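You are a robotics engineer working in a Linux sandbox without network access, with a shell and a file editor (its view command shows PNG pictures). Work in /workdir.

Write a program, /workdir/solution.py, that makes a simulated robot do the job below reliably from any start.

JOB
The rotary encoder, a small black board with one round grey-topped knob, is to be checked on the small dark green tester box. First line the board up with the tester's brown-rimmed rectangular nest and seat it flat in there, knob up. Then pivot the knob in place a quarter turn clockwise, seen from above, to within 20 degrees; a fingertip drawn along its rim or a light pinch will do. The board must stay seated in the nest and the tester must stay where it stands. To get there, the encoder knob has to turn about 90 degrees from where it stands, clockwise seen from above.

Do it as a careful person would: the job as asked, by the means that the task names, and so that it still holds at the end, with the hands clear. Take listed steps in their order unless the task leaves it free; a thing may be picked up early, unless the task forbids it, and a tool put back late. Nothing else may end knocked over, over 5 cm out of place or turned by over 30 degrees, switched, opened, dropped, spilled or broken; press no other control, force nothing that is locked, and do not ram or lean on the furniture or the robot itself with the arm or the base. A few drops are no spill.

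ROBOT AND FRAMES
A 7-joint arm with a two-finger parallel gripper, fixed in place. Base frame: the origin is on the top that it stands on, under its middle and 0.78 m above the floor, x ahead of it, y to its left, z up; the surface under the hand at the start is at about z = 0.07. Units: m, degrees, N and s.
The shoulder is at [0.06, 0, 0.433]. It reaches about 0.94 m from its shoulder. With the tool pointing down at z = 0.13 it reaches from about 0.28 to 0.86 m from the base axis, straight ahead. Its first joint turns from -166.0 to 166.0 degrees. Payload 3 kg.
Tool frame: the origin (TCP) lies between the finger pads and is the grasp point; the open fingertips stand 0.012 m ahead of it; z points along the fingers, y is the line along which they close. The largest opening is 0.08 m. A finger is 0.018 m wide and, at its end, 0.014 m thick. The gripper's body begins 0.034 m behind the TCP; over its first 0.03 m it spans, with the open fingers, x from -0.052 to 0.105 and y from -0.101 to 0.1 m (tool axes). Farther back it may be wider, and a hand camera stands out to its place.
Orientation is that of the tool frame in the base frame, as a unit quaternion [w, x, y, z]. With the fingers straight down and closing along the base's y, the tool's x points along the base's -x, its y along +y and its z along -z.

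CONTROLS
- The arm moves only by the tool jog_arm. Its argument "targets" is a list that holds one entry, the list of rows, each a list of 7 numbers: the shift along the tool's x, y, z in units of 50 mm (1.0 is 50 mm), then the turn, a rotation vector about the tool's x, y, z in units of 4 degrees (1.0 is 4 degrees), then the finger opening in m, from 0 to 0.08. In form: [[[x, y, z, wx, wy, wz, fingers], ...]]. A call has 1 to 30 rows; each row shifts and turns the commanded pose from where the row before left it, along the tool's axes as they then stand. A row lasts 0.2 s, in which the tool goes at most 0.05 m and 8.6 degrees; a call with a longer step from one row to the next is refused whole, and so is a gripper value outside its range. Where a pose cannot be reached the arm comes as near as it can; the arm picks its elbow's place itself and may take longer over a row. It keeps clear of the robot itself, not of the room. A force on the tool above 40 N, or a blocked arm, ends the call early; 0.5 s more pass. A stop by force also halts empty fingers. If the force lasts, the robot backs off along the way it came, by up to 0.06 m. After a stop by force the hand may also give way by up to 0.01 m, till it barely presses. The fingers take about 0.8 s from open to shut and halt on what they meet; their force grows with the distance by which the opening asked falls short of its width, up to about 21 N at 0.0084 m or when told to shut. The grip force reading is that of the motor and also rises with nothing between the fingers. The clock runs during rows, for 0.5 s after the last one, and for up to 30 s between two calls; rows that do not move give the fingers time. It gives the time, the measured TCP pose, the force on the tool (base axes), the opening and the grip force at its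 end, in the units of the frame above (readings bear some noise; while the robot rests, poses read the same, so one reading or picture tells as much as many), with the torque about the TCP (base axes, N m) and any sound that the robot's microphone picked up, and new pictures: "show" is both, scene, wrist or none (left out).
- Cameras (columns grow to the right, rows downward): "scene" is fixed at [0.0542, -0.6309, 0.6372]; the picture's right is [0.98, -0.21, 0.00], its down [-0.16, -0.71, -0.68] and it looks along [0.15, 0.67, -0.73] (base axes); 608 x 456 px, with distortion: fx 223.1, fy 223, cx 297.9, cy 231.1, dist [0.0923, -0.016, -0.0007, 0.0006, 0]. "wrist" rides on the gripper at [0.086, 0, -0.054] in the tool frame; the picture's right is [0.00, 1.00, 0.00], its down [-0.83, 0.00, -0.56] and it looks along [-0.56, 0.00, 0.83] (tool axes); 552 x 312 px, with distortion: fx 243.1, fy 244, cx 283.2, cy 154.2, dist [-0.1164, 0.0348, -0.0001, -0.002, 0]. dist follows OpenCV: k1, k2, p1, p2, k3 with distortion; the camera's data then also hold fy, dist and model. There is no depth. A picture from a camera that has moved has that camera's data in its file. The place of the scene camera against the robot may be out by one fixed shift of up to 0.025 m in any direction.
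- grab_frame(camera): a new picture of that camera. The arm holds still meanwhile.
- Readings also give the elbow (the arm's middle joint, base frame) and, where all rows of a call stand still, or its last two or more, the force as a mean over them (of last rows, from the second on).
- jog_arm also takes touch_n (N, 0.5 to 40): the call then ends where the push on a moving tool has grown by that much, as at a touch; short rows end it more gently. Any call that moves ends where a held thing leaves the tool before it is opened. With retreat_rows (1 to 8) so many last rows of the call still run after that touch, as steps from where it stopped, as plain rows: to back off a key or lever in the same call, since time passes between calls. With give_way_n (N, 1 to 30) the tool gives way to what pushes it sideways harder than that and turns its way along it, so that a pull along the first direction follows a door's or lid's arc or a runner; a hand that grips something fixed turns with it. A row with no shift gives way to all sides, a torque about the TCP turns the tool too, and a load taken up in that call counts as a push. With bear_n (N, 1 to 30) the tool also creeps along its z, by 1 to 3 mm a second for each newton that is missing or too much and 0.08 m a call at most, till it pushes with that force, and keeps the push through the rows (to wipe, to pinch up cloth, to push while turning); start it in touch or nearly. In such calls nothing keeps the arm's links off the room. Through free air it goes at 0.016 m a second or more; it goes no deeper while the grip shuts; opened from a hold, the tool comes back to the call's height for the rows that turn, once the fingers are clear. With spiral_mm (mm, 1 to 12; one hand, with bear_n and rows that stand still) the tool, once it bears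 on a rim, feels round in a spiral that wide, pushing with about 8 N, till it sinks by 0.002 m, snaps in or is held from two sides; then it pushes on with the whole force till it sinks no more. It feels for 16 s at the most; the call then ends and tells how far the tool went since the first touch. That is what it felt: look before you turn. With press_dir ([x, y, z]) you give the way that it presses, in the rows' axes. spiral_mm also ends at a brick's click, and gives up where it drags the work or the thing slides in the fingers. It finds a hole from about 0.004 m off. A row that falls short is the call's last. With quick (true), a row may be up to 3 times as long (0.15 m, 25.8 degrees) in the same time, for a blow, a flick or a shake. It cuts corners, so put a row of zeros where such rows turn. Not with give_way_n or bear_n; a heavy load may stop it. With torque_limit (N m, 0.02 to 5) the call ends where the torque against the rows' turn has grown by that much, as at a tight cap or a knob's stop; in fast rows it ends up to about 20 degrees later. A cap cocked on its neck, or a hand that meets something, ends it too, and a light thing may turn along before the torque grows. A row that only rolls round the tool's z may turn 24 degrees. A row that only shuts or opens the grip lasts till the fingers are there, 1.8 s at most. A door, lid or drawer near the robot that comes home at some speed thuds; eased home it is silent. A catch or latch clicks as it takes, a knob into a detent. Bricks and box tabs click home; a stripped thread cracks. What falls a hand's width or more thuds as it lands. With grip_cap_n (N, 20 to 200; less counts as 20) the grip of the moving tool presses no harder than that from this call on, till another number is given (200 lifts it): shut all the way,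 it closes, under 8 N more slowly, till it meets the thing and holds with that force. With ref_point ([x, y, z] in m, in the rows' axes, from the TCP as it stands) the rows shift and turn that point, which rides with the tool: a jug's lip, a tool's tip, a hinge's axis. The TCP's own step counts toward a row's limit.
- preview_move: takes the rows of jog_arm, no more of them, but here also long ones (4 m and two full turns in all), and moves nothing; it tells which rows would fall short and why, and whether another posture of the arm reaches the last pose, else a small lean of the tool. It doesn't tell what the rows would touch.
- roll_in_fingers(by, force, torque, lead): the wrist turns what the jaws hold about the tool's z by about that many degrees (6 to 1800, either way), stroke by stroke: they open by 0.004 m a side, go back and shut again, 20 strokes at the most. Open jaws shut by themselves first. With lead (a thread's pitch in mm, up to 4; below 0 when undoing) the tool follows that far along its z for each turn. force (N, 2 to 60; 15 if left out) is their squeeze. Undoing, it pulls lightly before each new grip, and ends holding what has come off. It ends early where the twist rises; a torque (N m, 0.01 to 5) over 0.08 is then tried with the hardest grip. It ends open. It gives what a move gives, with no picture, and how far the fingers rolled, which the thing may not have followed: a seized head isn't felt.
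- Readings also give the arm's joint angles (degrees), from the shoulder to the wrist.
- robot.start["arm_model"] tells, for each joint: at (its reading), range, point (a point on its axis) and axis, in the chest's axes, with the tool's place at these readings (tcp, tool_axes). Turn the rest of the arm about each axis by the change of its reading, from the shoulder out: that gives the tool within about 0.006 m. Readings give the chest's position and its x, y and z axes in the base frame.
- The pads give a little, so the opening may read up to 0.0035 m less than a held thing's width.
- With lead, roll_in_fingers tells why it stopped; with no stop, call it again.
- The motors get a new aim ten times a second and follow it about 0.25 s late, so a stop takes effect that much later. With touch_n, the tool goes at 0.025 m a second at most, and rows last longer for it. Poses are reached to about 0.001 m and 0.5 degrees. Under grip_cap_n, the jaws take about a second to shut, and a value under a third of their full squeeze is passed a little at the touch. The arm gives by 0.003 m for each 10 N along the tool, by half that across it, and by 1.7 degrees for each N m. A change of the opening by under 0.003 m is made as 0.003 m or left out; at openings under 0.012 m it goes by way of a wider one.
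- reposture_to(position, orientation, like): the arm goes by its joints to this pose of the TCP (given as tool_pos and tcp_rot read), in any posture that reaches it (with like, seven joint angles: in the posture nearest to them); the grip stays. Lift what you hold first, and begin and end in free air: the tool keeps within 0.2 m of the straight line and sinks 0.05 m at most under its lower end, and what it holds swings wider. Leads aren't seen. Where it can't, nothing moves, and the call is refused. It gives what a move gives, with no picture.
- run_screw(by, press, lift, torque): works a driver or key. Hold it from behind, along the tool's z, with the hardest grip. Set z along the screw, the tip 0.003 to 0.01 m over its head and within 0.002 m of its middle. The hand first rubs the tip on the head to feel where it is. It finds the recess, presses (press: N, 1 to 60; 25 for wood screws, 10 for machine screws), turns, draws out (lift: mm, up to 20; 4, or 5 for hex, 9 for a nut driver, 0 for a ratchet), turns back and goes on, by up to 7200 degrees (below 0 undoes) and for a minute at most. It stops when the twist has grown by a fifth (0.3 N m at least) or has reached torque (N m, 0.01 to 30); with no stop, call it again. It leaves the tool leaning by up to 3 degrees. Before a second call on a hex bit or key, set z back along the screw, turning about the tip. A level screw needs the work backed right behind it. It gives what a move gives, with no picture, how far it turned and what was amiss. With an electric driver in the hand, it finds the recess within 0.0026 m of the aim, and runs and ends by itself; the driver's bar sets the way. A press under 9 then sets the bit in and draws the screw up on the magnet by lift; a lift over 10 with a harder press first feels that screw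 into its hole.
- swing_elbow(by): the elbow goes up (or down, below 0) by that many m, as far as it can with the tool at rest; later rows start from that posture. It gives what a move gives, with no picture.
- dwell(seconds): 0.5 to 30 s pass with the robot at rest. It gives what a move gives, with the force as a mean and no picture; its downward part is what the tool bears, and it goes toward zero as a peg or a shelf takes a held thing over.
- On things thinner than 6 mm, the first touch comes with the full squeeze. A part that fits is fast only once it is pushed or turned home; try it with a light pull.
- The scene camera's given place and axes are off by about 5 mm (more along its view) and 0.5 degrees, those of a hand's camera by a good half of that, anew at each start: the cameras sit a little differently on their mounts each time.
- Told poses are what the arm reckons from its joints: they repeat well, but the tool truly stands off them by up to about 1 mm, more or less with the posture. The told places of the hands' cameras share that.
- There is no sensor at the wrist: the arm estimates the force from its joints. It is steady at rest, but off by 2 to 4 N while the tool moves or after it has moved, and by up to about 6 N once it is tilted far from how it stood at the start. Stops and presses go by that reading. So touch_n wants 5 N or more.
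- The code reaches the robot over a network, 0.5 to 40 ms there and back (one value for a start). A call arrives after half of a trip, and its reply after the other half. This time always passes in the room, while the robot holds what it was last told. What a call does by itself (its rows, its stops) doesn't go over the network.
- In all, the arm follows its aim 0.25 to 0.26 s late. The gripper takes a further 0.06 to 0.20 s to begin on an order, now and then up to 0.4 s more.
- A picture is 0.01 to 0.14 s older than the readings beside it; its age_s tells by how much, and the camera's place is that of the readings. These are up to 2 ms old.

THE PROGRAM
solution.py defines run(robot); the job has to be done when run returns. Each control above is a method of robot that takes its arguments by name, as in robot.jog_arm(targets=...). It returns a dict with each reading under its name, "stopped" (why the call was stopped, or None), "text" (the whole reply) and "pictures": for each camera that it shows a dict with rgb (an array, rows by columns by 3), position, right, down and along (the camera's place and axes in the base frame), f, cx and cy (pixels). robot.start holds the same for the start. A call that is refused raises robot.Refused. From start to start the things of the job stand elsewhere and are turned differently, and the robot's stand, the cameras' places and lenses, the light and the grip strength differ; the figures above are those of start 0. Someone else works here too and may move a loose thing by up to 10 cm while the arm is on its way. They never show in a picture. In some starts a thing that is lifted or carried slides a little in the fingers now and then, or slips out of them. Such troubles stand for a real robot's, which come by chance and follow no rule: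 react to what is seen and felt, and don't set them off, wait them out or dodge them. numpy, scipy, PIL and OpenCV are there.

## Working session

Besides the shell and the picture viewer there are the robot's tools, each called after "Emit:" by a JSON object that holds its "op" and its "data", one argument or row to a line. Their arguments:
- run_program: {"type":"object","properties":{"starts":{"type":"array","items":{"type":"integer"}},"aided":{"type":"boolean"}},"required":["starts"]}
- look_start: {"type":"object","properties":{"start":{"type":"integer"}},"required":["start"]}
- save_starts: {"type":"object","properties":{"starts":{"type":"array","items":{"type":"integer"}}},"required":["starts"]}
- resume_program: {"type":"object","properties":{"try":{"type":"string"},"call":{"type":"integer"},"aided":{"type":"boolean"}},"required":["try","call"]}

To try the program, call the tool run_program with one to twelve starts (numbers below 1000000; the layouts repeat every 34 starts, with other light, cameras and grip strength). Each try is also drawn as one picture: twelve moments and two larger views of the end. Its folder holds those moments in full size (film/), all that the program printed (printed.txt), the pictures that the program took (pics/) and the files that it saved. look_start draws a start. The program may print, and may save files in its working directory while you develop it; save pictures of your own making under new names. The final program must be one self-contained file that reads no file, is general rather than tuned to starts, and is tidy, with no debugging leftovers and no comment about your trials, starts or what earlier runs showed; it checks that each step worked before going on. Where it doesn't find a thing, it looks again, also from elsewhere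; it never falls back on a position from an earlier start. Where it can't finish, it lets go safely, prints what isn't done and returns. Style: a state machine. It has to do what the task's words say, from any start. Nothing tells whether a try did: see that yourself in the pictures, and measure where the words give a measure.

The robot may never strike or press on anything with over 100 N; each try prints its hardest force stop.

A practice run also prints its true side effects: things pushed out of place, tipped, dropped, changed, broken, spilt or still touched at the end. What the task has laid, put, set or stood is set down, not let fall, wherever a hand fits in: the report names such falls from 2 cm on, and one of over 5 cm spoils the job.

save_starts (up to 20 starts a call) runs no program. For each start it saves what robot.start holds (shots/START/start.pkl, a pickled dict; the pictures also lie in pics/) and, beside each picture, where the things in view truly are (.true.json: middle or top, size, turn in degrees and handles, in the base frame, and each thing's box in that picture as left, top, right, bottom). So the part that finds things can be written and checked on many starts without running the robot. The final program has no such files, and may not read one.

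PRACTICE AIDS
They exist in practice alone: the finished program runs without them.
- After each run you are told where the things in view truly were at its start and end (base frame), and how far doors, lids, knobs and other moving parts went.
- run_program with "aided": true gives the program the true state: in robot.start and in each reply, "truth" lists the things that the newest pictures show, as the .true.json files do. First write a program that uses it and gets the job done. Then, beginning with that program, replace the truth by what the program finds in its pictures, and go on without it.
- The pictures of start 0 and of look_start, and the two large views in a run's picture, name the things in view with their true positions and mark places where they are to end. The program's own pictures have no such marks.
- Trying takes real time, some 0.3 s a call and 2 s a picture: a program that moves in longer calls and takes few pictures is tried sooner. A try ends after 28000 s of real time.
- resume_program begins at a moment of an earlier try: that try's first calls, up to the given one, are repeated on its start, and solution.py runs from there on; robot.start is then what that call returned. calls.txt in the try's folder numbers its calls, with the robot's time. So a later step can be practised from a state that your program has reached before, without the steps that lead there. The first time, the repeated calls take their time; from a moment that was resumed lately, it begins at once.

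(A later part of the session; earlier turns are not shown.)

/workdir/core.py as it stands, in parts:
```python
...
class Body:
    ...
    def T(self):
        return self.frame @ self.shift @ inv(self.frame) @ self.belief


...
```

Emit:
{"op": "run_program", "data": {
  "starts": [102,105,108,111,114,117,120,123,126,129,132,135]
}}

```text
start 102: the program ran to its end; ended at 82 s after 50 calls; force stops 0; side effects: none; picture: runs/026_start102/film.png
truly, at the start (base frame, m): rotary encoder middle [0.167, -0.462, 0.077], turned -14.0 degrees; encoder nest top [0.349, -0.462, 0.09], turned -45.0 degrees; encoder knob middle [0.166, -0.465, 0.093], turned to 0.0 degrees (shut 0.0, open 360.0)
truly, at the end (base frame, m): rotary encoder middle [0.35, -0.461, 0.097], turned -46.0 degrees; encoder nest top [0.349, -0.462, 0.09], turned -45.0 degrees; encoder knob middle [0.347, -0.463, 0.113], turned to 88.5 degrees (shut 0.0, open 360.0); encoder tester switch middle [0.377, -0.504, 0.094], turned to 12.0 degrees (shut -12.0, open 12.0); encoder tester middle [0.364, -0.477, 0.083], turned -45.0 degrees; probe lead middle [0.543, -0.483, 0.077]; hot plate switch middle [0.456, -0.256, 0.097], turned to -12.0 degrees (shut -12.0, open 12.0); probe lead middle [0.612, -0.456, 0.08]; meter dial middle [0.629, -0.36, 0.11], turned to -60.0 degrees (shut -60.0, open 60.0); reflow hot plate middle [0.54, -0.231, 0.104], turned -45.0 degrees; multimeter middle [0.634, -0.356, 0.093], turned -45.0 degrees; parts scale middle [0.255, -0.155, 0.08], turned -45.0 degrees; test probe middle [0.707, -0.544, 0.077], turned -45.0 degrees; test probe middle [0.743, -0.509, 0.077], turned -45.0 degrees; power resistor middle [0.758, -0.458, 0.077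], turned -45.0 degrees
truly, parts that move: encoder knob turns from 0 (shut) to 360 (open) degrees: 0 at the start, 0 to 88.5 on the way, 88.5 at the end; encoder tester switch turns from -12 (shut) to 12 (open) degrees: 12 at the start, 12 to 12 on the way, 12 at the end; hot plate switch turns from -12 (shut) to 12 (open) degrees: -12 at the start, -12 to -12 on the way, -12 at the end; meter dial turns from -60 (shut) to 60 (open) degrees: -60 at the start, -60 to -60 on the way, -60 at the end; grey fan switch turns from -12 (shut) to 12 (open) degrees: -12 at the start, -12 to -12 on the way, -12 at the end; tare button slides from 0 (shut) to 2 (open) mm: -0 at the start, -0 to -0 on the way, -0 at the end
The board is seated and the knob is turned by 90 degrees clockwise.

start 105: the program ran to its end; ended at 81 s after 54 calls; force stops 0; side effects: none; picture: runs/026_start105/film.png
truly, at the start (base frame, m): rotary encoder middle [0.407, -0.174, 0.077], turned -137.0 degrees; encoder nest top [0.635, 0.02, 0.09], turned 0.0 degrees; encoder knob middle [0.405, -0.172, 0.093], turned to 0.0 degrees (shut 0.0, open 360.0); tare button middle [0.38, 0.129, 0.089], slid to -0.0 (shut 0.0, open 0.002); parts scale middle [0.352, 0.17, 0.08], turned 0.0 degrees; hot plate switch middle [0.603, 0.241, 0.097], turned to -12.0 degrees (shut -12.0, open 12.0); encoder tester middle [0.657, 0.02, 0.083], turned 0.0 degrees; encoder tester switch middle [0.685, 0.009, 0.094], turned to 12.0 degrees (shut -12.0, open 12.0); reflow hot plate middle [0.645, 0.318, 0.104], turned 0.0 degrees; blank boards drawer middle [0.54, 0.529, 0.435], slid to -0.0 (shut 0.0, open 0.115); capacitors drawer middle [0.413, 0.529, 0.435], slid to 0.0 (shut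 0.0, open 0.115); positioning drawer middle [0.54, 0.529, 0.37], slid to 0.0 (shut 0.0, open 0.115); chargers drawer middle [0.413, 0.529, 0.37], slid to 0.0 (shut 0.0, open 0.115)
truly, at the end (base frame, m): rotary encoder middle [0.636, 0.021, 0.097], turned 1.0 degrees; encoder nest top [0.635, 0.02, 0.09], turned 0.0 degrees; encoder knob middle [0.636, 0.018, 0.113], turned to 93.3 degrees (shut 0.0, open 360.0); encoder tester switch middle [0.685, 0.009, 0.094], turned to 12.0 degrees (shut -12.0, open 12.0); encoder tester middle [0.657, 0.02, 0.083], turned 0.0 degrees; hot plate switch middle [0.603, 0.241, 0.097], turned to -12.0 degrees (shut -12.0, open 12.0); probe lead middle [0.826, 0.142, 0.077]; probe lead middle [0.855, 0.21, 0.08]; reflow hot plate middle [0.645, 0.318, 0.104], turned 0.0 degrees; meter dial middle [0.8, 0.29, 0.11], turned to -60.0 degrees (shut -60.0, open 60.0); multimeter middle [0.8, 0.296, 0.093], turned 0.0 degrees; parts scale middle [0.352, 0.17, 0.08], turned 0.0 degrees; test probe middle [0.985, 0.265, 0.077], turned 0.0 degrees
truly, parts that move: encoder knob turns from 0 (shut) to 360 (open) degrees: 0 at the start, 0 to 93.4 on the way, 93.3 at the end; tare button slides from 0 (shut) to 2 (open) mm: -0 at the start, -0 to -0 on the way, -0 at the end; hot plate switch turns from -12 (shut) to 12 (open) degrees: -12 at the start, -12 to -12 on the way, -12 at the end; encoder tester switch turns from -12 (shut) to 12 (open) degrees: 12 at the start, 12 to 12 on the way, 12 at the end; blank boards drawer slides from 0 (shut) to 115 (open) mm: -0 at the start, -0 to -0 on the way, -0 at the end; capacitors drawer slides from 0 (shut) to 115 (open) mm: 0 at the start, 0 to 0 on the way, 0 at the end; positioning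 drawer slides from 0 (shut) to 115 (open) mm: 0 at the start, 0 to 0 on the way, 0 at the end; chargers drawer slides from 0 (shut) to 115 (open) mm: 0 at the start, 0 to 0 on the way, 0 at the end
The board is seated and the knob is turned by 95 degrees clockwise.

start 108: the program ran to its end; ended at 102 s after 69 calls; force stops 0; side effects: none; picture: runs/026_start108/film.png
truly, at the start (base frame, m): rotary encoder middle [0.223, -0.536, 0.077], turned 5.0 degrees; encoder nest top [0.339, -0.605, 0.09], turned -45.0 degrees; encoder knob middle [0.223, -0.54, 0.093], turned to 0.0 degrees (shut 0.0, open 360.0); tare button middle [0.236, -0.348, 0.089], slid to -0.0 (shut 0.0, open 0.002); parts scale middle [0.245, -0.299, 0.08], turned -45.0 degrees
truly, at the end (base frame, m): rotary encoder middle [0.34, -0.605, 0.097], turned -46.0 degrees; encoder nest top [0.339, -0.605, 0.09], turned -45.0 degrees; encoder knob middle [0.338, -0.607, 0.113], turned to 91.8 degrees (shut 0.0, open 360.0); encoder tester switch middle [0.367, -0.648, 0.094], turned to 12.0 degrees (shut -12.0, open 12.0); encoder tester middle [0.355, -0.621, 0.083], turned -45.0 degrees; probe lead middle [0.543, -0.554, 0.077]; probe lead middle [0.611, -0.527, 0.08]; hot plate switch middle [0.456, -0.326, 0.097], turned to -12.0 degrees (shut -12.0, open 12.0); meter dial middle [0.629, -0.431, 0.11], turned to -60.0 degrees (shut -60.0, open 60.0); parts scale middle [0.245, -0.299, 0.08], turned -45.0 degrees; multimeter middle [0.634, -0.427, 0.093], turned -45.0 degrees; test probe middle [0.707, -0.615, 0.077], turned -45.0 degrees; reflow hot plate middle [0.54, -0.302, 0.104], turned -45.0 degrees; test probe middle [0.742, -0.58, 0.077],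 turned -45.0 degrees
truly, parts that move: encoder knob turns from 0 (shut) to 360 (open) degrees: 0 at the start, 0 to 91.8 on the way, 91.8 at the end; tare button slides from 0 (shut) to 2 (open) mm: -0 at the start, -0 to -0 on the way, -0 at the end; encoder tester switch turns from -12 (shut) to 12 (open) degrees: 12 at the start, 12 to 12 on the way, 12 at the end; hot plate switch turns from -12 (shut) to 12 (open) degrees: -12 at the start, -12 to -12 on the way, -12 at the end; meter dial turns from -60 (shut) to 60 (open) degrees: -60 at the start, -60 to -60 on the way, -60 at the end
The board is seated and the knob is turned by 90 degrees clockwise.

start 111: the program ran to its end; ended at 102 s after 68 calls; force stops 0; side effects: none; picture: runs/026_start111/film.png
truly, at the start (base frame, m): rotary encoder middle [0.223, -0.611, 0.077], turned 27.0 degrees; encoder nest top [0.354, -0.538, 0.09], turned -45.0 degrees; encoder knob middle [0.224, -0.614, 0.093], turned to 0.0 degrees (shut 0.0, open 360.0)
truly, at the end (base frame, m): rotary encoder middle [0.355, -0.537, 0.097], turned -44.0 degrees; encoder nest top [0.354, -0.538, 0.09], turned -45.0 degrees; encoder knob middle [0.353, -0.539, 0.113], turned to 91.6 degrees (shut 0.0, open 360.0); encoder tester switch middle [0.382, -0.581, 0.094], turned to 12.0 degrees (shut -12.0, open 12.0); encoder tester middle [0.37, -0.553, 0.083], turned -45.0 degrees; probe lead middle [0.543, -0.554, 0.077]; probe lead middle [0.612, -0.527, 0.08]; meter dial middle [0.629, -0.431, 0.11], turned to -60.0 degrees (shut -60.0, open 60.0); tare button middle [0.251, -0.281, 0.089], slid to -0.0 (shut 0.0, open 0.002); multimeter middle [0.634, -0.427, 0.093], turned -45.0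 degrees; reflow hot plate middle [0.54, -0.302, 0.104], turned -45.0 degrees; parts scale middle [0.26, -0.232, 0.08], turned -45.0 degrees; test probe middle [0.707, -0.615, 0.077], turned -45.0 degrees; test probe middle [0.743, -0.58, 0.077], turned -45.0 degrees; power resistor middle [0.758, -0.529, 0.077], turned -45.0 degrees
truly, parts that move: encoder knob turns from 0 (shut) to 360 (open) degrees: 0 at the start, 0 to 91.6 on the way, 91.6 at the end; encoder tester switch turns from -12 (shut) to 12 (open) degrees: 12 at the start, 12 to 12 on the way, 12 at the end; hot plate switch turns from -12 (shut) to 12 (open) degrees: -12 at the start, -12 to -12 on the way, -12 at the end; tare button slides from 0 (shut) to 2 (open) mm: -0 at the start, -0 to -0 on the way, -0 at the end; meter dial turns from -60 (shut) to 60 (open) degrees: -60 at the start, -60 to -60 on the way, -60 at the end
The board is seated and the knob is turned by 92 degrees clockwise.

start 114: the program ran to its end; ended at 94 s after 63 calls; force stops 0; side effects: none; picture: runs/026_start114/film.png
truly, at the start (base frame, m): rotary encoder middle [0.025, -0.456, 0.077], turned -119.0 degrees; encoder nest top [0.32, -0.503, 0.09], turned -45.0 degrees; encoder knob middle [0.022, -0.455, 0.093], turned to 0.0 degrees (shut 0.0, open 360.0); hot plate switch middle [0.456, -0.326, 0.097], turned to -12.0 degrees (shut -12.0, open 12.0); small prototyping board middle [0.619, -0.11, 0.423], turned -37.0 degrees; charger board middle [0.522, -0.027, 0.358], turned -50.0 degrees; display module middle [0.578, -0.077, 0.293], turned -46.0 degrees; display module middle [0.616, -0.115, 0.293], turned -42.0 degrees; blank boards drawer middle [0.614, -0.079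, 0.435], slid to -0.0 (shut 0.0, open 0.115); relay module middle [0.669, -0.167, 0.365], turned -48.0 degrees; positioning drawer middle [0.614, -0.079, 0.37], slid to 0.0 (shut 0.0, open 0.115); reflow hot plate middle [0.54, -0.302, 0.104], turned -45.0 degrees; motion sensor board middle [0.667, -0.17, 0.297], turned -39.0 degrees; controller board middle [0.527, -0.017, 0.297], turned -52.0 degrees; parts scale middle [0.226, -0.197, 0.08], turned -45.0 degrees; displays drawer middle [0.614, -0.079, 0.304], slid to 0.0 (shut 0.0, open 0.115)
truly, at the end (base frame, m): rotary encoder middle [0.32, -0.503, 0.097], turned -45.0 degrees; encoder nest top [0.32, -0.503, 0.09], turned -45.0 degrees; encoder knob middle [0.318, -0.505, 0.113], turned to 87.9 degrees (shut 0.0, open 360.0); encoder tester switch middle [0.348, -0.546, 0.094], turned to 12.0 degrees (shut -12.0, open 12.0); encoder tester middle [0.335, -0.519, 0.083], turned -45.0 degrees; hot plate switch middle [0.456, -0.326, 0.097], turned to -12.0 degrees (shut -12.0, open 12.0); probe lead middle [0.543, -0.554, 0.077]; probe lead middle [0.612, -0.527, 0.08]; reflow hot plate middle [0.54, -0.302, 0.104], turned -45.0 degrees; meter dial middle [0.629, -0.431, 0.11], turned to -60.0 degrees (shut -60.0, open 60.0); multimeter middle [0.634, -0.427, 0.093], turned -45.0 degrees; parts scale middle [0.226, -0.197, 0.08], turned -45.0 degrees; test probe middle [0.707, -0.615, 0.077], turned -45.0 degrees
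truly, parts that move: encoder knob turns from 0 (shut) to 360 (open) degrees: 0 at the start, -0.6 to 87.9 on the way, 87.9 at the end; hot plate switch turns from -12 (shut) to 12 (open) degrees: -12 at the start, -12 to -12 on the way, -12 at the end; blank boards drawer slides from 0 (shut) to 115 (open) mm: -0 at the start, -0 to -0 on the way, -0 at the end; positioning drawer slides from 0 (shut) to 115 (open) mm: 0 at the start, 0 to 0 on the way, 0 at the end; displays drawer slides from 0 (shut) to 115 (open) mm: 0 at the start, 0 to 0 on the way, 0 at the end; tare button slides from 0 (shut) to 2 (open) mm: -0 at the start, -0 to -0 on the way, -0 at the end; spares drawer slides from 0 (shut) to 115 (open) mm: 0 at the start, 0 to 0 on the way, 0 at the end; encoder tester switch turns from -12 (shut) to 12 (open) degrees: 12 at the start, 12 to 12 on the way, 12 at the end
The board is seated and the knob is turned by 90 degrees clockwise.

start 117: the program ran to its end; ended at 91 s after 56 calls; force stops 0; side effects: none; picture: runs/026_start117/film.png
truly, at the start (base frame, m): rotary encoder middle [0.155, -0.5, 0.077], turned 18.0 degrees; encoder nest top [0.325, -0.508, 0.09], turned -45.0 degrees; encoder knob middle [0.156, -0.503, 0.093], turned to 0.0 degrees (shut 0.0, open 360.0)
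truly, at the end (base frame, m): rotary encoder middle [0.325, -0.508, 0.097], turned -43.0 degrees; encoder nest top [0.325, -0.508, 0.09], turned -45.0 degrees; encoder knob middle [0.323, -0.511, 0.113], turned to 93.5 degrees (shut 0.0, open 360.0); encoder tester switch middle [0.352, -0.551, 0.094], turned to 12.0 degrees (shut -12.0, open 12.0); encoder tester middle [0.34, -0.524, 0.083], turned -45.0 degrees; probe lead middle [0.543, -0.554, 0.077]; hot plate switch middle [0.456, -0.326, 0.097], turned to -12.0 degrees (shut -12.0, open 12.0); probe lead middle [0.611, -0.527, 0.08]; tare button middle [0.221, -0.251, 0.089], slid to -0.0 (shut 0.0, open 0.002); meter dial middle [0.629, -0.431, 0.11], turned to -60.0 degrees (shut -60.0, open 60.0); reflow hot plate middle [0.54, -0.302, 0.104], turned -45.0 degrees; multimeter middle [0.634, -0.427, 0.093], turned -45.0 degrees; parts scale middle [0.231, -0.202, 0.08], turned -45.0 degrees; test probe middle [0.707, -0.615, 0.077], turned -45.0 degrees; test probe middle [0.742, -0.58, 0.077], turned -45.0 degrees
truly, parts that move: encoder knob turns from 0 (shut) to 360 (open) degrees: 0 at the start, 0 to 93.5 on the way, 93.5 at the end; encoder tester switch turns from -12 (shut) to 12 (open) degrees: 12 at the start, 12 to 12 on the way, 12 at the end; hot plate switch turns from -12 (shut) to 12 (open) degrees: -12 at the start, -12 to -12 on the way, -12 at the end; tare button slides from 0 (shut) to 2 (open) mm: -0 at the start, -0 to -0 on the way, -0 at the end; meter dial turns from -60 (shut) to 60 (open) degrees: -60 at the start, -60 to -60 on the way, -60 at the end; grey fan switch turns from -12 (shut) to 12 (open) degrees: -12 at the start, -12 to -12 on the way, -12 at the end
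The board is seated and the knob is turned by 94 degrees clockwise.

start 120: the program ran to its end; ended at 136 s after 93 calls; force stops 0; side effects: none; picture: runs/026_start120/film.png
truly, at the start (base frame, m): rotary encoder middle [0.046, -0.475, 0.077], turned -132.0 degrees; encoder nest top [0.316, -0.499, 0.09], turned -45.0 degrees; encoder knob middle [0.044, -0.472, 0.093], turned to 0.0 degrees (shut 0.0, open 360.0)
truly, at the end (base frame, m): rotary encoder middle [0.316, -0.499, 0.097], turned -44.0 degrees; encoder nest top [0.316, -0.499, 0.09], turned -45.0 degrees; encoder knob middle [0.313, -0.502, 0.113], turned to 90.4 degrees (shut 0.0, open 360.0); encoder tester switch middle [0.343, -0.542, 0.094], turned to 12.0 degrees (shut -12.0, open 12.0); encoder tester middle [0.331, -0.515, 0.083], turned -45.0 degrees; hot plate switch middle [0.456, -0.326, 0.097], turned to -12.0 degrees (shut -12.0, open 12.0); probe lead middle [0.543, -0.554, 0.077]; probe lead middle [0.612, -0.527, 0.08]; reflow hot plate middle [0.54, -0.302, 0.104], turned -45.0 degrees; meter dial middle [0.629, -0.431, 0.11], turned to -60.0 degrees (shut -60.0, open 60.0); multimeter middle [0.634, -0.427, 0.093], turned -45.0 degrees; test probe middle [0.707, -0.615, 0.077], turned -45.0 degrees
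truly, parts that move: encoder knob turns from 0 (shut) to 360 (open) degrees: 0 at the start, -5 to 90.4 on the way, 90.4 at the end; encoder tester switch turns from -12 (shut) to 12 (open) degrees: 12 at the start, 12 to 12 on the way, 12 at the end; hot plate switch turns from -12 (shut) to 12 (open) degrees: -12 at the start, -12 to -12 on the way, -12 at the end; tare button slides from 0 (shut) to 2 (open) mm: -0 at the start, -0 to -0 on the way, -0 at the end; meter dial turns from -60 (shut) to 60 (open) degrees: -60 at the start, -60 to -60 on the way, -60 at the end; grey fan switch turns from -12 (shut) to 12 (open) degrees: -12 at the start, -12 to -12 on the way, -12 at the end
The board is seated and the knob is turned by 92 degrees clockwise.

start 123: the program ran to its end; ended at 89 s after 54 calls; force stops 0; side effects: none; picture: runs/026_start123/film.png
truly, at the start (base frame, m): rotary encoder middle [0.249, -0.71, 0.077], turned 138.0 degrees; encoder nest top [0.33, -0.514, 0.09], turned -45.0 degrees; encoder knob middle [0.251, -0.708, 0.093], turned to 0.0 degrees (shut 0.0, open 360.0); capacitor middle [0.472, 0.009, 0.437], turned -44.0 degrees; charger board middle [0.486, 0.009, 0.358], turned -49.0 degrees; capacitors drawer middle [0.524, 0.011, 0.435], slid to 0.0 (shut 0.0, open 0.115); positioning module middle [0.576, -0.081, 0.36], turned -44.0 degrees; chargers drawer middle [0.524, 0.011, 0.37], slid to 0.0 (shut 0.0, open 0.115); small prototyping board middle [0.619, -0.11, 0.423], turned -37.0 degrees; controller board middle [0.49, 0.013, 0.297], turned -49.0 degrees; positioning module middle [0.611, -0.117, 0.36], turned -44.0 degrees; blank boards drawer middle [0.614, -0.079, 0.435], slid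 to -0.0 (shut 0.0, open 0.115); display module middle [0.578, -0.077, 0.293], turned -46.0 degrees; positioning drawer middle [0.614, -0.079, 0.37], slid to 0.0 (shut 0.0, open 0.115); controllers drawer middle [0.524, 0.011, 0.304], slid to 0.0 (shut 0.0, open 0.115); display module middle [0.616, -0.115, 0.293], turned -42.0 degrees
truly, at the end (base frame, m): rotary encoder middle [0.332, -0.513, 0.097], turned -45.0 degrees; encoder nest top [0.33, -0.514, 0.09], turned -45.0 degrees; encoder knob middle [0.329, -0.515, 0.113], turned to 87.7 degrees (shut 0.0, open 360.0); encoder tester switch middle [0.358, -0.557, 0.094], turned to 12.0 degrees (shut -12.0, open 12.0); encoder tester middle [0.346, -0.53, 0.083], turned -45.0 degrees; probe lead middle [0.543, -0.554, 0.077]; hot plate switch middle [0.456, -0.326, 0.097], turned to -12.0 degrees (shut -12.0, open 12.0); probe lead middle [0.612, -0.527, 0.08]; meter dial middle [0.629, -0.431, 0.11], turned to -60.0 degrees (shut -60.0, open 60.0); reflow hot plate middle [0.54, -0.302, 0.104], turned -45.0 degrees; multimeter middle [0.634, -0.427, 0.093], turned -45.0 degrees; parts scale middle [0.236, -0.208, 0.08], turned -45.0 degrees; test probe middle [0.707, -0.615, 0.077], turned -45.0 degrees; test probe middle [0.743, -0.58, 0.077], turned -45.0 degrees
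truly, parts that move: encoder knob turns from 0 (shut) to 360 (open) degrees: 0 at the start, -0.5 to 87.7 on the way, 87.7 at the end; capacitors drawer slides from 0 (shut) to 115 (open) mm: 0 at the start, 0 to 0 on the way, 0 at the end; chargers drawer slides from 0 (shut) to 115 (open) mm: 0 at the start, 0 to 0 on the way, 0 at the end; blank boards drawer slides from 0 (shut) to 115 (open) mm: -0 at the start, -0 to -0 on the way, -0 at the end; positioning drawer slides from 0 (shut) to 115 (open) mm: 0 at the start, 0 to 0 on the way, 0 at the end; controllers drawer slides from 0 (shut) to 115 (open) mm: 0 at the start, 0 to 0 on the way, 0 at the end; displays drawer slides from 0 (shut) to 115 (open) mm: 0 at the start, 0 to 0 on the way, 0 at the end; spares drawer slides from 0 (shut) to 115 (open) mm: 0 at the start, 0 to 0 on the way, 0 at the end
The board is seated and the knob is turned by 87 degrees clockwise.

start 126: the program ran to its end; ended at 90 s after 58 calls; force stops 0; side effects: none; picture: runs/026_start126/film.png
truly, at the start (base frame, m): rotary encoder middle [0.205, -0.502, 0.077], turned 42.0 degrees; encoder nest top [0.325, -0.508, 0.09], turned -45.0 degrees; encoder knob middle [0.207, -0.504, 0.093], turned to 0.0 degrees (shut 0.0, open 360.0); positioning module middle [0.576, -0.081, 0.36], turned -44.0 degrees; charger board middle [0.486, 0.009, 0.358], turned -49.0 degrees; positioning module middle [0.611, -0.117, 0.36], turned -44.0 degrees; small prototyping board middle [0.619, -0.11, 0.423], turned -37.0 degrees; chargers drawer middle [0.524, 0.011, 0.37], slid to 0.0 (shut 0.0, open 0.115); display module middle [0.578, -0.077, 0.293], turned -46.0 degrees; controller board middle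 [0.527, -0.017, 0.297], turned -52.0 degrees; blank boards drawer middle [0.614, -0.079, 0.435], slid to -0.0 (shut 0.0, open 0.115); controller board middle [0.49, 0.013, 0.297], turned -49.0 degrees; positioning drawer middle [0.614, -0.079, 0.37], slid to 0.0 (shut 0.0, open 0.115); display module middle [0.616, -0.115, 0.293], turned -42.0 degrees; controllers drawer middle [0.524, 0.011, 0.304], slid to 0.0 (shut 0.0, open 0.115); displays drawer middle [0.614, -0.079, 0.304], slid to 0.0 (shut 0.0, open 0.115)
truly, at the end (base frame, m): rotary encoder middle [0.325, -0.508, 0.097], turned -46.0 degrees; encoder nest top [0.325, -0.508, 0.09], turned -45.0 degrees; encoder knob middle [0.322, -0.51, 0.113], turned to 86.1 degrees (shut 0.0, open 360.0); encoder tester switch middle [0.353, -0.551, 0.094], turned to 12.0 degrees (shut -12.0, open 12.0); encoder tester middle [0.34, -0.524, 0.083], turned -45.0 degrees; hot plate switch middle [0.456, -0.326, 0.097], turned to -12.0 degrees (shut -12.0, open 12.0); probe lead middle [0.543, -0.554, 0.077]; probe lead middle [0.612, -0.527, 0.08]; tare button middle [0.221, -0.251, 0.089], slid to -0.0 (shut 0.0, open 0.002); reflow hot plate middle [0.54, -0.302, 0.104], turned -45.0 degrees; meter dial middle [0.629, -0.431, 0.11], turned to -60.0 degrees (shut -60.0, open 60.0); multimeter middle [0.634, -0.427, 0.093], turned -45.0 degrees; parts scale middle [0.231, -0.202, 0.08], turned -45.0 degrees; test probe middle [0.707, -0.615, 0.077], turned -45.0 degrees; test probe middle [0.743, -0.58, 0.077], turned -45.0 degrees
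truly, parts that move: encoder knob turns from 0 (shut) to 360 (open) degrees: 0 at the start, 0 to 86.1 on the way, 86.1 at the end; chargers drawer slides from 0 (shut) to 115 (open) mm: 0 at the start, 0 to 0 on the way, 0 at the end; blank boards drawer slides from 0 (shut) to 115 (open) mm: -0 at the start, -0 to -0 on the way, -0 at the end; positioning drawer slides from 0 (shut) to 115 (open) mm: 0 at the start, 0 to 0 on the way, 0 at the end; controllers drawer slides from 0 (shut) to 115 (open) mm: 0 at the start, 0 to 0 on the way, 0 at the end; displays drawer slides from 0 (shut) to 115 (open) mm: 0 at the start, 0 to 0 on the way, 0 at the end; grey fan rotor turns from 0 (shut) to 360 (open) degrees: -0 at the start, -0 to -0 on the way, -0 at the end; spares drawer slides from 0 (shut) to 115 (open) mm: 0 at the start, 0 to 0 on the way, 0 at the end
The board is seated and the knob is turned by 84 degrees clockwise.

start 129: the program ran to its end; ended at 86 s after 54 calls; force stops 0; side effects: none; picture: runs/026_start129/film.png
truly, at the start (base frame, m): rotary encoder middle [0.131, -0.523, 0.077], turned 164.0 degrees; encoder nest top [0.369, -0.481, 0.09], turned -45.0 degrees; encoder knob middle [0.132, -0.52, 0.093], turned to 0.0 degrees (shut 0.0, open 360.0); encoder tester middle [0.384, -0.497, 0.083], turned -45.0 degrees; encoder tester switch middle [0.397, -0.524, 0.094], turned to 12.0 degrees (shut -12.0, open 12.0); tare button middle [0.265, -0.224, 0.089], slid to -0.0 (shut 0.0, open 0.002)
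truly, at the end (base frame, m): rotary encoder middle [0.368, -0.481, 0.097], turned -44.0 degrees; encoder nest top [0.369, -0.481, 0.09], turned -45.0 degrees; encoder knob middle [0.366, -0.483, 0.113], turned to 86.7 degrees (shut 0.0, open 360.0); encoder tester switch middle [0.397, -0.524, 0.094], turned to 12.0 degrees (shut -12.0, open 12.0); encoder tester middle [0.384, -0.497, 0.083], turned -45.0 degrees; probe lead middle [0.579, -0.519, 0.077]; hot plate switch middle [0.491, -0.291, 0.097], turned to -12.0 degrees (shut -12.0, open 12.0); probe lead middle [0.647, -0.491, 0.08]; meter dial middle [0.665, -0.396, 0.11], turned to -60.0 degrees (shut -60.0, open 60.0); reflow hot plate middle [0.575, -0.266, 0.104], turned -45.0 degrees; multimeter middle [0.669, -0.391, 0.093], turned -45.0 degrees; test probe middle [0.743, -0.58, 0.077], turned -45.0 degrees; test probe middle [0.778, -0.544, 0.077], turned -45.0 degrees
truly, parts that move: encoder knob turns from 0 (shut) to 360 (open) degrees: 0 at the start, -0.9 to 86.7 on the way, 86.7 at the end; encoder tester switch turns from -12 (shut) to 12 (open) degrees: 12 at the start, 12 to 12 on the way, 12 at the end; tare button slides from 0 (shut) to 2 (open) mm: -0 at the start, -0 to -0 on the way, -0 at the end; hot plate switch turns from -12 (shut) to 12 (open) degrees: -12 at the start, -12 to -12 on the way, -12 at the end; meter dial turns from -60 (shut) to 60 (open) degrees: -60 at the start, -60 to -60 on the way, -60 at the end; grey fan switch turns from -12 (shut) to 12 (open) degrees: -12 at the start, -12 to -12 on the way, -12 at the end
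The board is seated and the knob is turned by 89 degrees clockwise.

start 132: the program ran to its end; ended at 91 s after 53 calls; force stops 0; side effects: none; picture: runs/026_start132/film.png
truly, at the start (base frame, m): rotary encoder middle [0.084, -0.465, 0.077], turned 78.0 degrees; encoder nest top [0.357, -0.541, 0.09], turned -45.0 degrees; encoder knob middle [0.087, -0.466, 0.093], turned to 0.0 degrees (shut 0.0, open 360.0); tare button middle [0.254, -0.283, 0.089], slid to -0.0 (shut 0.0, open 0.002); parts scale middle [0.263, -0.235, 0.08], turned -45.0 degrees; hot plate switch middle [0.491, -0.362, 0.097], turned to -12.0 degrees (shut -12.0, open 12.0); controller board middle [0.526, -0.023, 0.297], turned -49.0 degrees; small prototyping board middle [0.618, -0.109, 0.423], turned -41.0 degrees; small prototyping board middle [0.655, -0.145, 0.423], turned -37.0 degrees; controllers drawer middle [0.56, -0.024, 0.304], slid to 0.0 (shut 0.0, open 0.115); reflow hot plate middle [0.575, -0.337, 0.104], turned -45.0 degrees; grey fan rotor middle [0.607, -0.15, 0.17], turned to -0.0 degrees (shut 0.0, open 360.0); positioning drawer middle [0.65, -0.114, 0.37], slid to 0.0 (shut 0.0, open 0.115); displays drawer middle [0.65, -0.114, 0.304], slid to 0.0 (shut 0.0, open 0.115); pasted circuit board middle [0.442, -0.109, 0.072], turned -45.0 degrees; pasted circuit board middle [0.502, -0.148, 0.072], turned -45.0 degrees
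truly, at the end (base frame, m): rotary encoder middle [0.357, -0.539, 0.097], turned -45.0 degrees; encoder nest top [0.357, -0.541, 0.09], turned -45.0 degrees; encoder knob middle [0.355, -0.541, 0.113], turned to 90.7 degrees (shut 0.0, open 360.0); encoder tester switch middle [0.385, -0.583, 0.094], turned to 12.0 degrees (shut -12.0, open 12.0); encoder tester middle [0.373, -0.556, 0.083], turned -45.0 degrees; hot plate switch middle [0.491, -0.362, 0.097], turned to -12.0 degrees (shut -12.0, open 12.0); probe lead middle [0.579, -0.589, 0.077]; probe lead middle [0.647, -0.562, 0.08]; tare button middle [0.254, -0.283, 0.089], slid to -0.0 (shut 0.0, open 0.002); reflow hot plate middle [0.575, -0.337, 0.104], turned -45.0 degrees; meter dial middle [0.665, -0.466, 0.11], turned to -60.0 degrees (shut -60.0, open 60.0); multimeter middle [0.669, -0.462, 0.093], turned -45.0 degrees; parts scale middle [0.263, -0.235, 0.08], turned -45.0 degrees; test probe middle [0.743, -0.65, 0.077], turned -45.0 degrees; test probe middle [0.778, -0.615, 0.077], turned -45.0 degrees
truly, parts that move: encoder knob turns from 0 (shut) to 360 (open) degrees: 0 at the start, 0 to 91.5 on the way, 90.7 at the end; tare button slides from 0 (shut) to 2 (open) mm: -0 at the start, -0 to -0 on the way, -0 at the end; hot plate switch turns from -12 (shut) to 12 (open) degrees: -12 at the start, -12 to -12 on the way, -12 at the end; controllers drawer slides from 0 (shut) to 115 (open) mm: 0 at the start, 0 to 0 on the way, 0 at the end; grey fan rotor turns from 0 (shut) to 360 (open) degrees: -0 at the start, -0 to -0 on the way, -0 at the end; positioning drawer slides from 0 (shut) to 115 (open) mm: 0 at the start, 0 to 0 on the way, 0 at the end; displays drawer slides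 from 0 (shut) to 115 (open) mm: 0 at the start, 0 to 0 on the way, 0 at the end; blank boards drawer slides from 0 (shut) to 115 (open) mm: -0 at the start, -0 to -0 on the way, -0 at the end
The board is seated and the knob is turned by 91 degrees clockwise.

start 135: the program ran to its end; ended at 80 s after 53 calls; force stops 0; side effects: none; picture: runs/026_start135/film.png
truly, at the start (base frame, m): rotary encoder middle [0.07, -0.408, 0.077], turned -15.0 degrees; encoder nest top [0.339, -0.452, 0.09], turned -45.0 degrees; encoder knob middle [0.069, -0.411, 0.093], turned to 0.0 degrees (shut 0.0, open 360.0); encoder tester switch middle [0.367, -0.494, 0.094], turned to 12.0 degrees (shut -12.0, open 12.0); encoder tester middle [0.354, -0.467, 0.083], turned -45.0 degrees; tare button middle [0.236, -0.194, 0.089], slid to -0.0 (shut 0.0, open 0.002)
truly, at the end (base frame, m): rotary encoder middle [0.339, -0.45, 0.097], turned -44.0 degrees; encoder nest top [0.339, -0.452, 0.09], turned -45.0 degrees; encoder knob middle [0.337, -0.452, 0.113], turned to 91.1 degrees (shut 0.0, open 360.0); encoder tester switch middle [0.367, -0.494, 0.094], turned to 12.0 degrees (shut -12.0, open 12.0); encoder tester middle [0.354, -0.467, 0.083], turned -45.0 degrees; probe lead middle [0.543, -0.483, 0.077]; hot plate switch middle [0.456, -0.256, 0.097], turned to -12.0 degrees (shut -12.0, open 12.0); probe lead middle [0.612, -0.456, 0.08]; meter dial middle [0.629, -0.36, 0.11], turned to -60.0 degrees (shut -60.0, open 60.0); reflow hot plate middle [0.54, -0.231, 0.104], turned -45.0 degrees; multimeter middle [0.634, -0.356, 0.093], turned -45.0 degrees; test probe middle [0.707, -0.544, 0.077], turned -45.0 degrees; test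 probe middle [0.743, -0.509, 0.077], turned -45.0 degrees
truly, parts that move: encoder knob turns from 0 (shut) to 360 (open) degrees: 0 at the start, 0 to 91.1 on the way, 91.1 at the end; encoder tester switch turns from -12 (shut) to 12 (open) degrees: 12 at the start, 12 to 12 on the way, 12 at the end; tare button slides from 0 (shut) to 2 (open) mm: -0 at the start, -0 to -0 on the way, -0 at the end; hot plate switch turns from -12 (shut) to 12 (open) degrees: -12 at the start, -12 to -12 on the way, -12 at the end; meter dial turns from -60 (shut) to 60 (open) degrees: -60 at the start, -60 to -60 on the way, -60 at the end; grey fan switch turns from -12 (shut) to 12 (open) degrees: -12 at the start, -12 to -12 on the way, -12 at the end
The board is seated and the knob is turned by 92 degrees clockwise.
```

View /workdir/runs/026_start120/film.png

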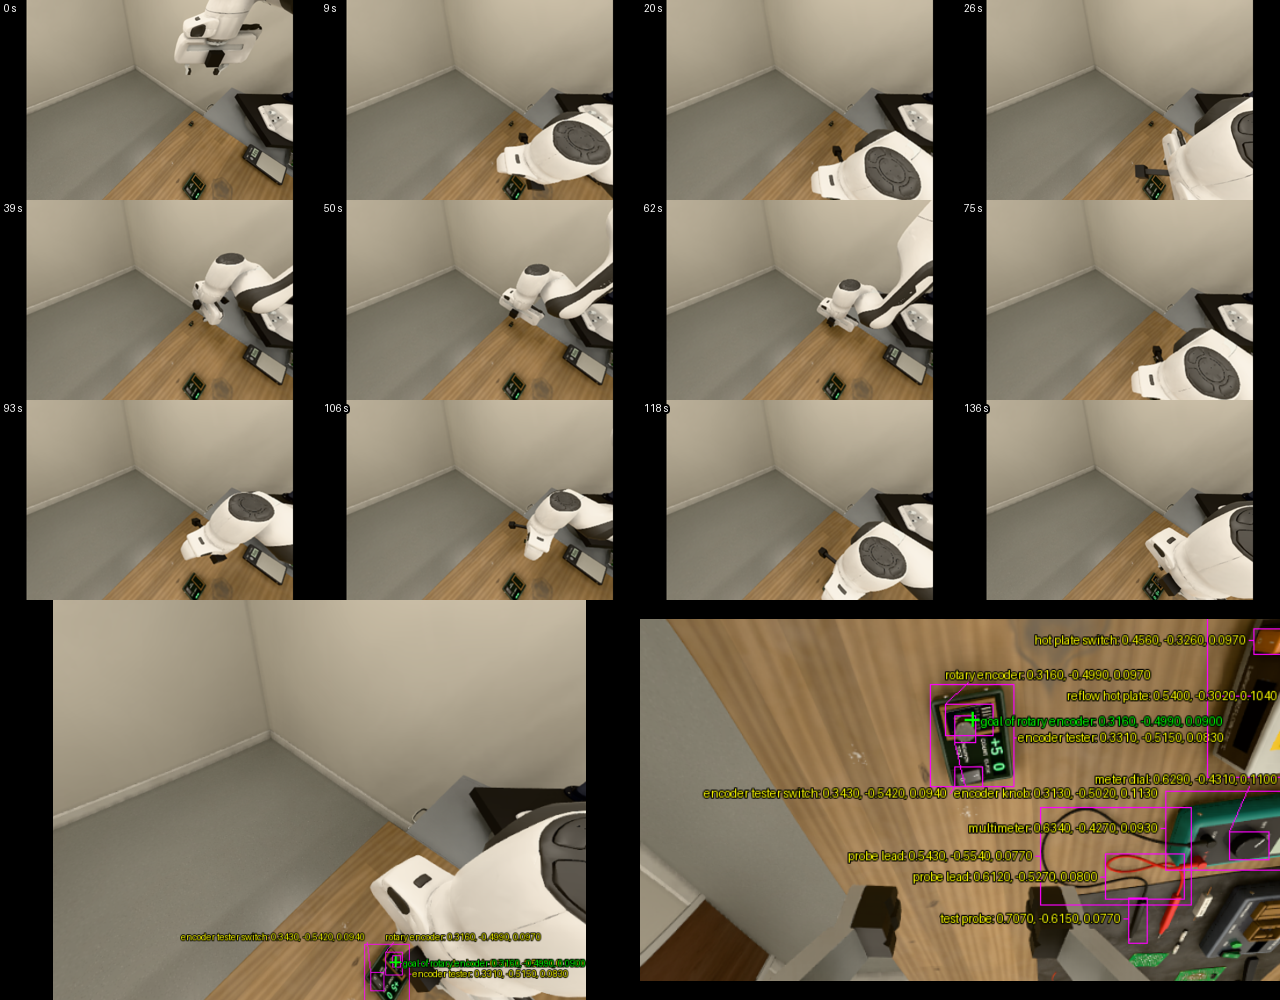

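```bash
cd /workdir && ls runs/026_start120 runs/026_start120/pics | head -50 | tr '\n' ' '; for s in 102 105 108 111 114 117 120 123 126 129 132 135; do echo; echo -n "$s: "; awk '{printf "%s", ($4=="jog_arm"?"j":($4=="grab_frame"?"P":"R"))}' runs/026_start$s/calls.txt; done; echo; f=$(ls runs/026_start120/pics/*.json | sed -n 12p); cat $f | head -c 700
```

```text
runs/026_start120: calls.txt film film.png pics printed.txt solution.py  runs/026_start120/pics: 000_scene.json 000_scene.png 000_wrist.json 000_wrist.png 001_scene.json 001_scene.png 003_wrist.json 003_wrist.png 006_wrist.json 006_wrist.png 009_wrist.json 009_wrist.png 011_wrist.json 011_wrist.png 014_wrist.json 014_wrist.png 016_wrist.json 016_wrist.png 019_scene.json 019_scene.png 022_wrist.json 022_wrist.png 025_wrist.json 025_wrist.png 027_wrist.json 027_wrist.png 030_wrist.json 030_wrist.png 032_wrist.json 032_wrist.png 034_wrist.json 034_wrist.png 041_wrist.json 041_wrist.png 044_wrist.json 044_wrist.png 046_wrist.json 046_wrist.png 048_wrist.json 048_wrist.png 051_wrist.json 
102: PjPjjPjPjPjPjPjPjPjPjPjPjPjPjjPjPjPjjjPjjPjjjjjjPj
105: PjPjPjPjPjPjPjPjRPjPjPjPjPjjPjjPjPjPjPjPjjjPjjPjjjjjPj
108: PjPjPjPjPjPjPjPjRPjPjPjPjPjPjjjjjPjPjPjPjPjPjPjPjjPjPjPjjjPjjPjjjjjPj
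111: PjPjPjPjPjPjPjPjPjPjPjPjPjPjPjjjjjjPjPjPjPjPjjPjPjPjjjPjPjjPjjjjjjPj
114: PjPjPjPjPjPjPjPjPjPjPjPjPjjjjPjPjPjPjjjjPjjPjPjPjjjPjjPjjjjjjPj
117: PjPjjPjPjPjPjPjPjPjPjPjPjPjPjjPjPjPjjjPjPjjjPjjPjjjjjjPj
120: PjPjPjPjPjPjPjPjPjPjPjPjPjPjjjjjPjPjPjPjPjjjjjPjPjPjPjPjPjjjjPjPjPjPjjjPjjPjPjPjjjPjjPjjjjjPj
123: PjPjPjPjPjPjPjPjPjjPjPjPjPjPjjPjjjPjPjPjjjPjjPjjjjjjPj
126: PjPjPjPjPjPjPjPjRPjPjPjjjjPjPjPjPjPjjPjPjPjjjPjPjjPjjjjjPj
129: PjPjPjPjPjPjPjPjPjPjPjPjPjjPjjPjPjjPjPjjjPjjPjjjjjjjPj
132: PjPjPjPjPjPjPjPjRPjPjPjPjPjjPjjPjPjPjjjPjjPjjjjjjjjPj
135: PjPjPjPjPjPjPjPjRPjPjPjPjPjPjjPjPjPjPjjjPjjPjjjjjjjPj
{"position": [0.0192, -0.3662, 0.2494], "right": [0.9751, 0.2216, -0.0055], "down": [0.1861, -0.8047, 0.5638], "along": [0.1205, -0.5509, -0.8258], "f": 243.1, "cx": 283.2, "cy": 154.2, "fy": 244.0, "dist": [-0.1164, 0.0348, -0.0001, -0.002, 0], "model": "radial", "age_s": 0.041}
```

```bash
cd /workdir && cat > sheet.py <<'E'
import sys,glob,json,cv2,numpy as np
rows=[]
for arg in sys.argv[2:]:
    run,a,b=arg.split(':'); T={int(l.split()[0]):l.split()[1] for l in open(f'runs/{run}/calls.txt')}
    ims=[]
    for f in sorted(glob.glob(f'runs/{run}/pics/*_wrist.png')):
        n=int(f.split('/')[-1][:3])
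        if int(a)<=n<=int(b):
            im=cv2.resize(cv2.imread(f)[20:300,130:440],(186,168),interpolation=cv2.INTER_AREA)
            cv2.putText(im,f'{run[9:]} #{n} {T.get(n)}s',(2,12),0,0.42,(0,255,255),1); ims.append(im)
    for i in range(0,len(ims),8):
        r=ims[i:i+8]; rows.append(np.hstack(r+[np.zeros_like(r[0])]*(8-len(r))))
cv2.imwrite(sys.argv[1],np.vstack(rows))
E
python sheet.py sheet26.png 026_start120:25:72 026_start108:26:44 026_start111:26:43 026_start114:21:44 026_start126:18:36
```

```text
(no output)
```

View /workdir/sheet26.png

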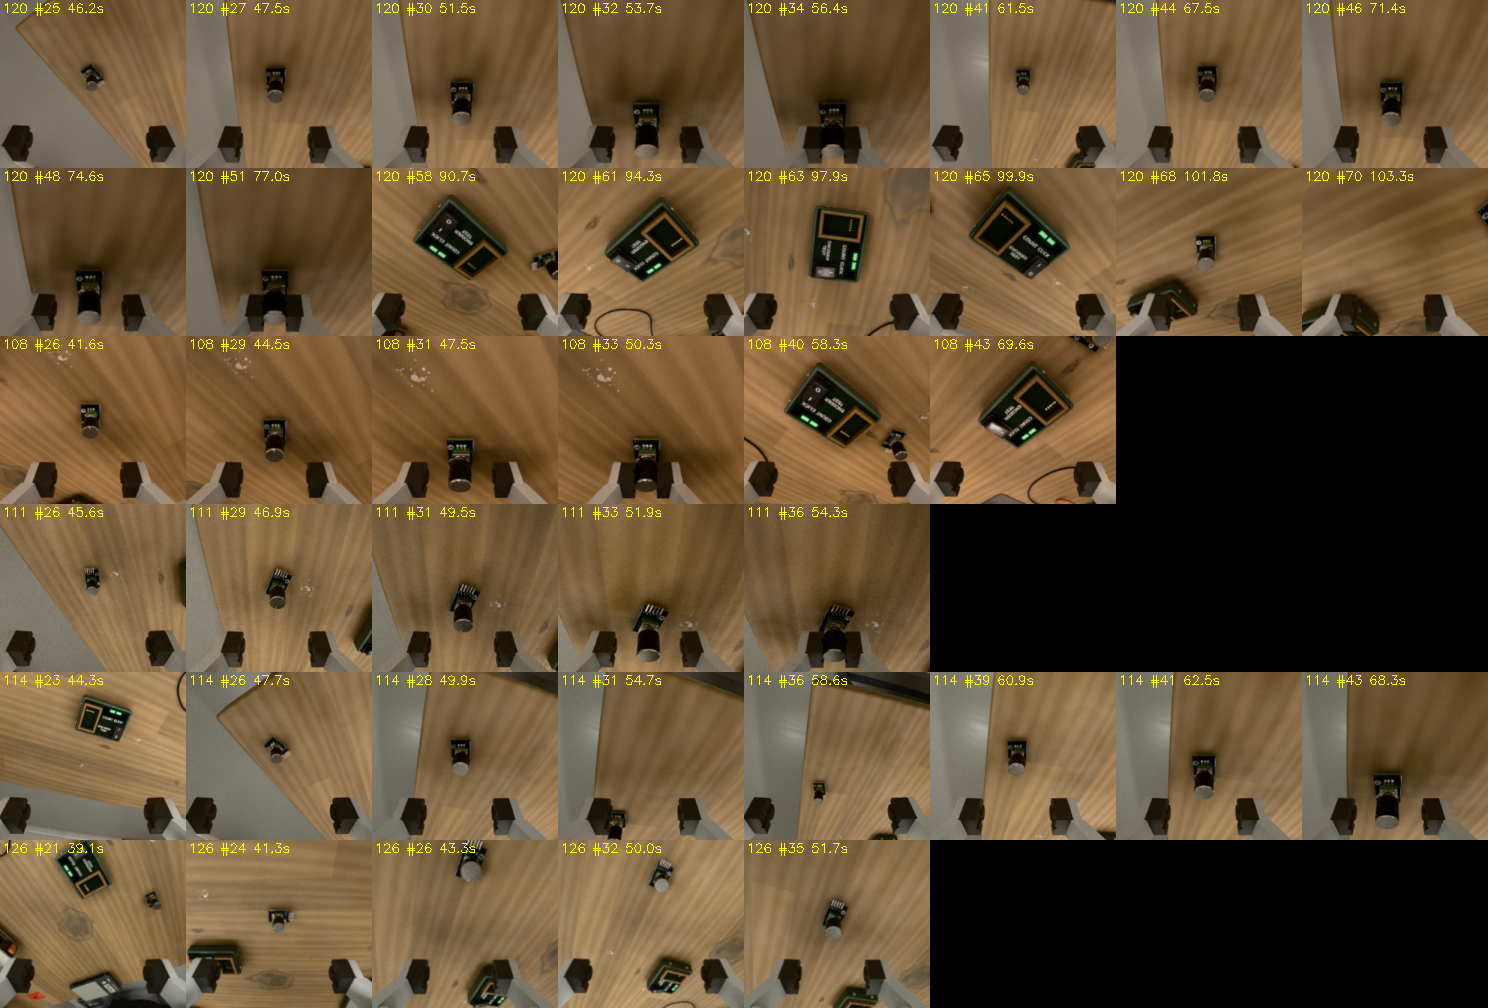

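```bash
cd /workdir && sed -i 's/ {T.get(n)}s//' sheet.py && python sheet.py sheet26b.png 026_start111:33:62 026_start120:68:84 && md5sum solution.py runs/026_start120/solution.py
```

```text
d8d4d8f8a3ef5ab5bcd49d062de7cf15  solution.py
d8d4d8f8a3ef5ab5bcd49d062de7cf15  runs/026_start120/solution.py
```

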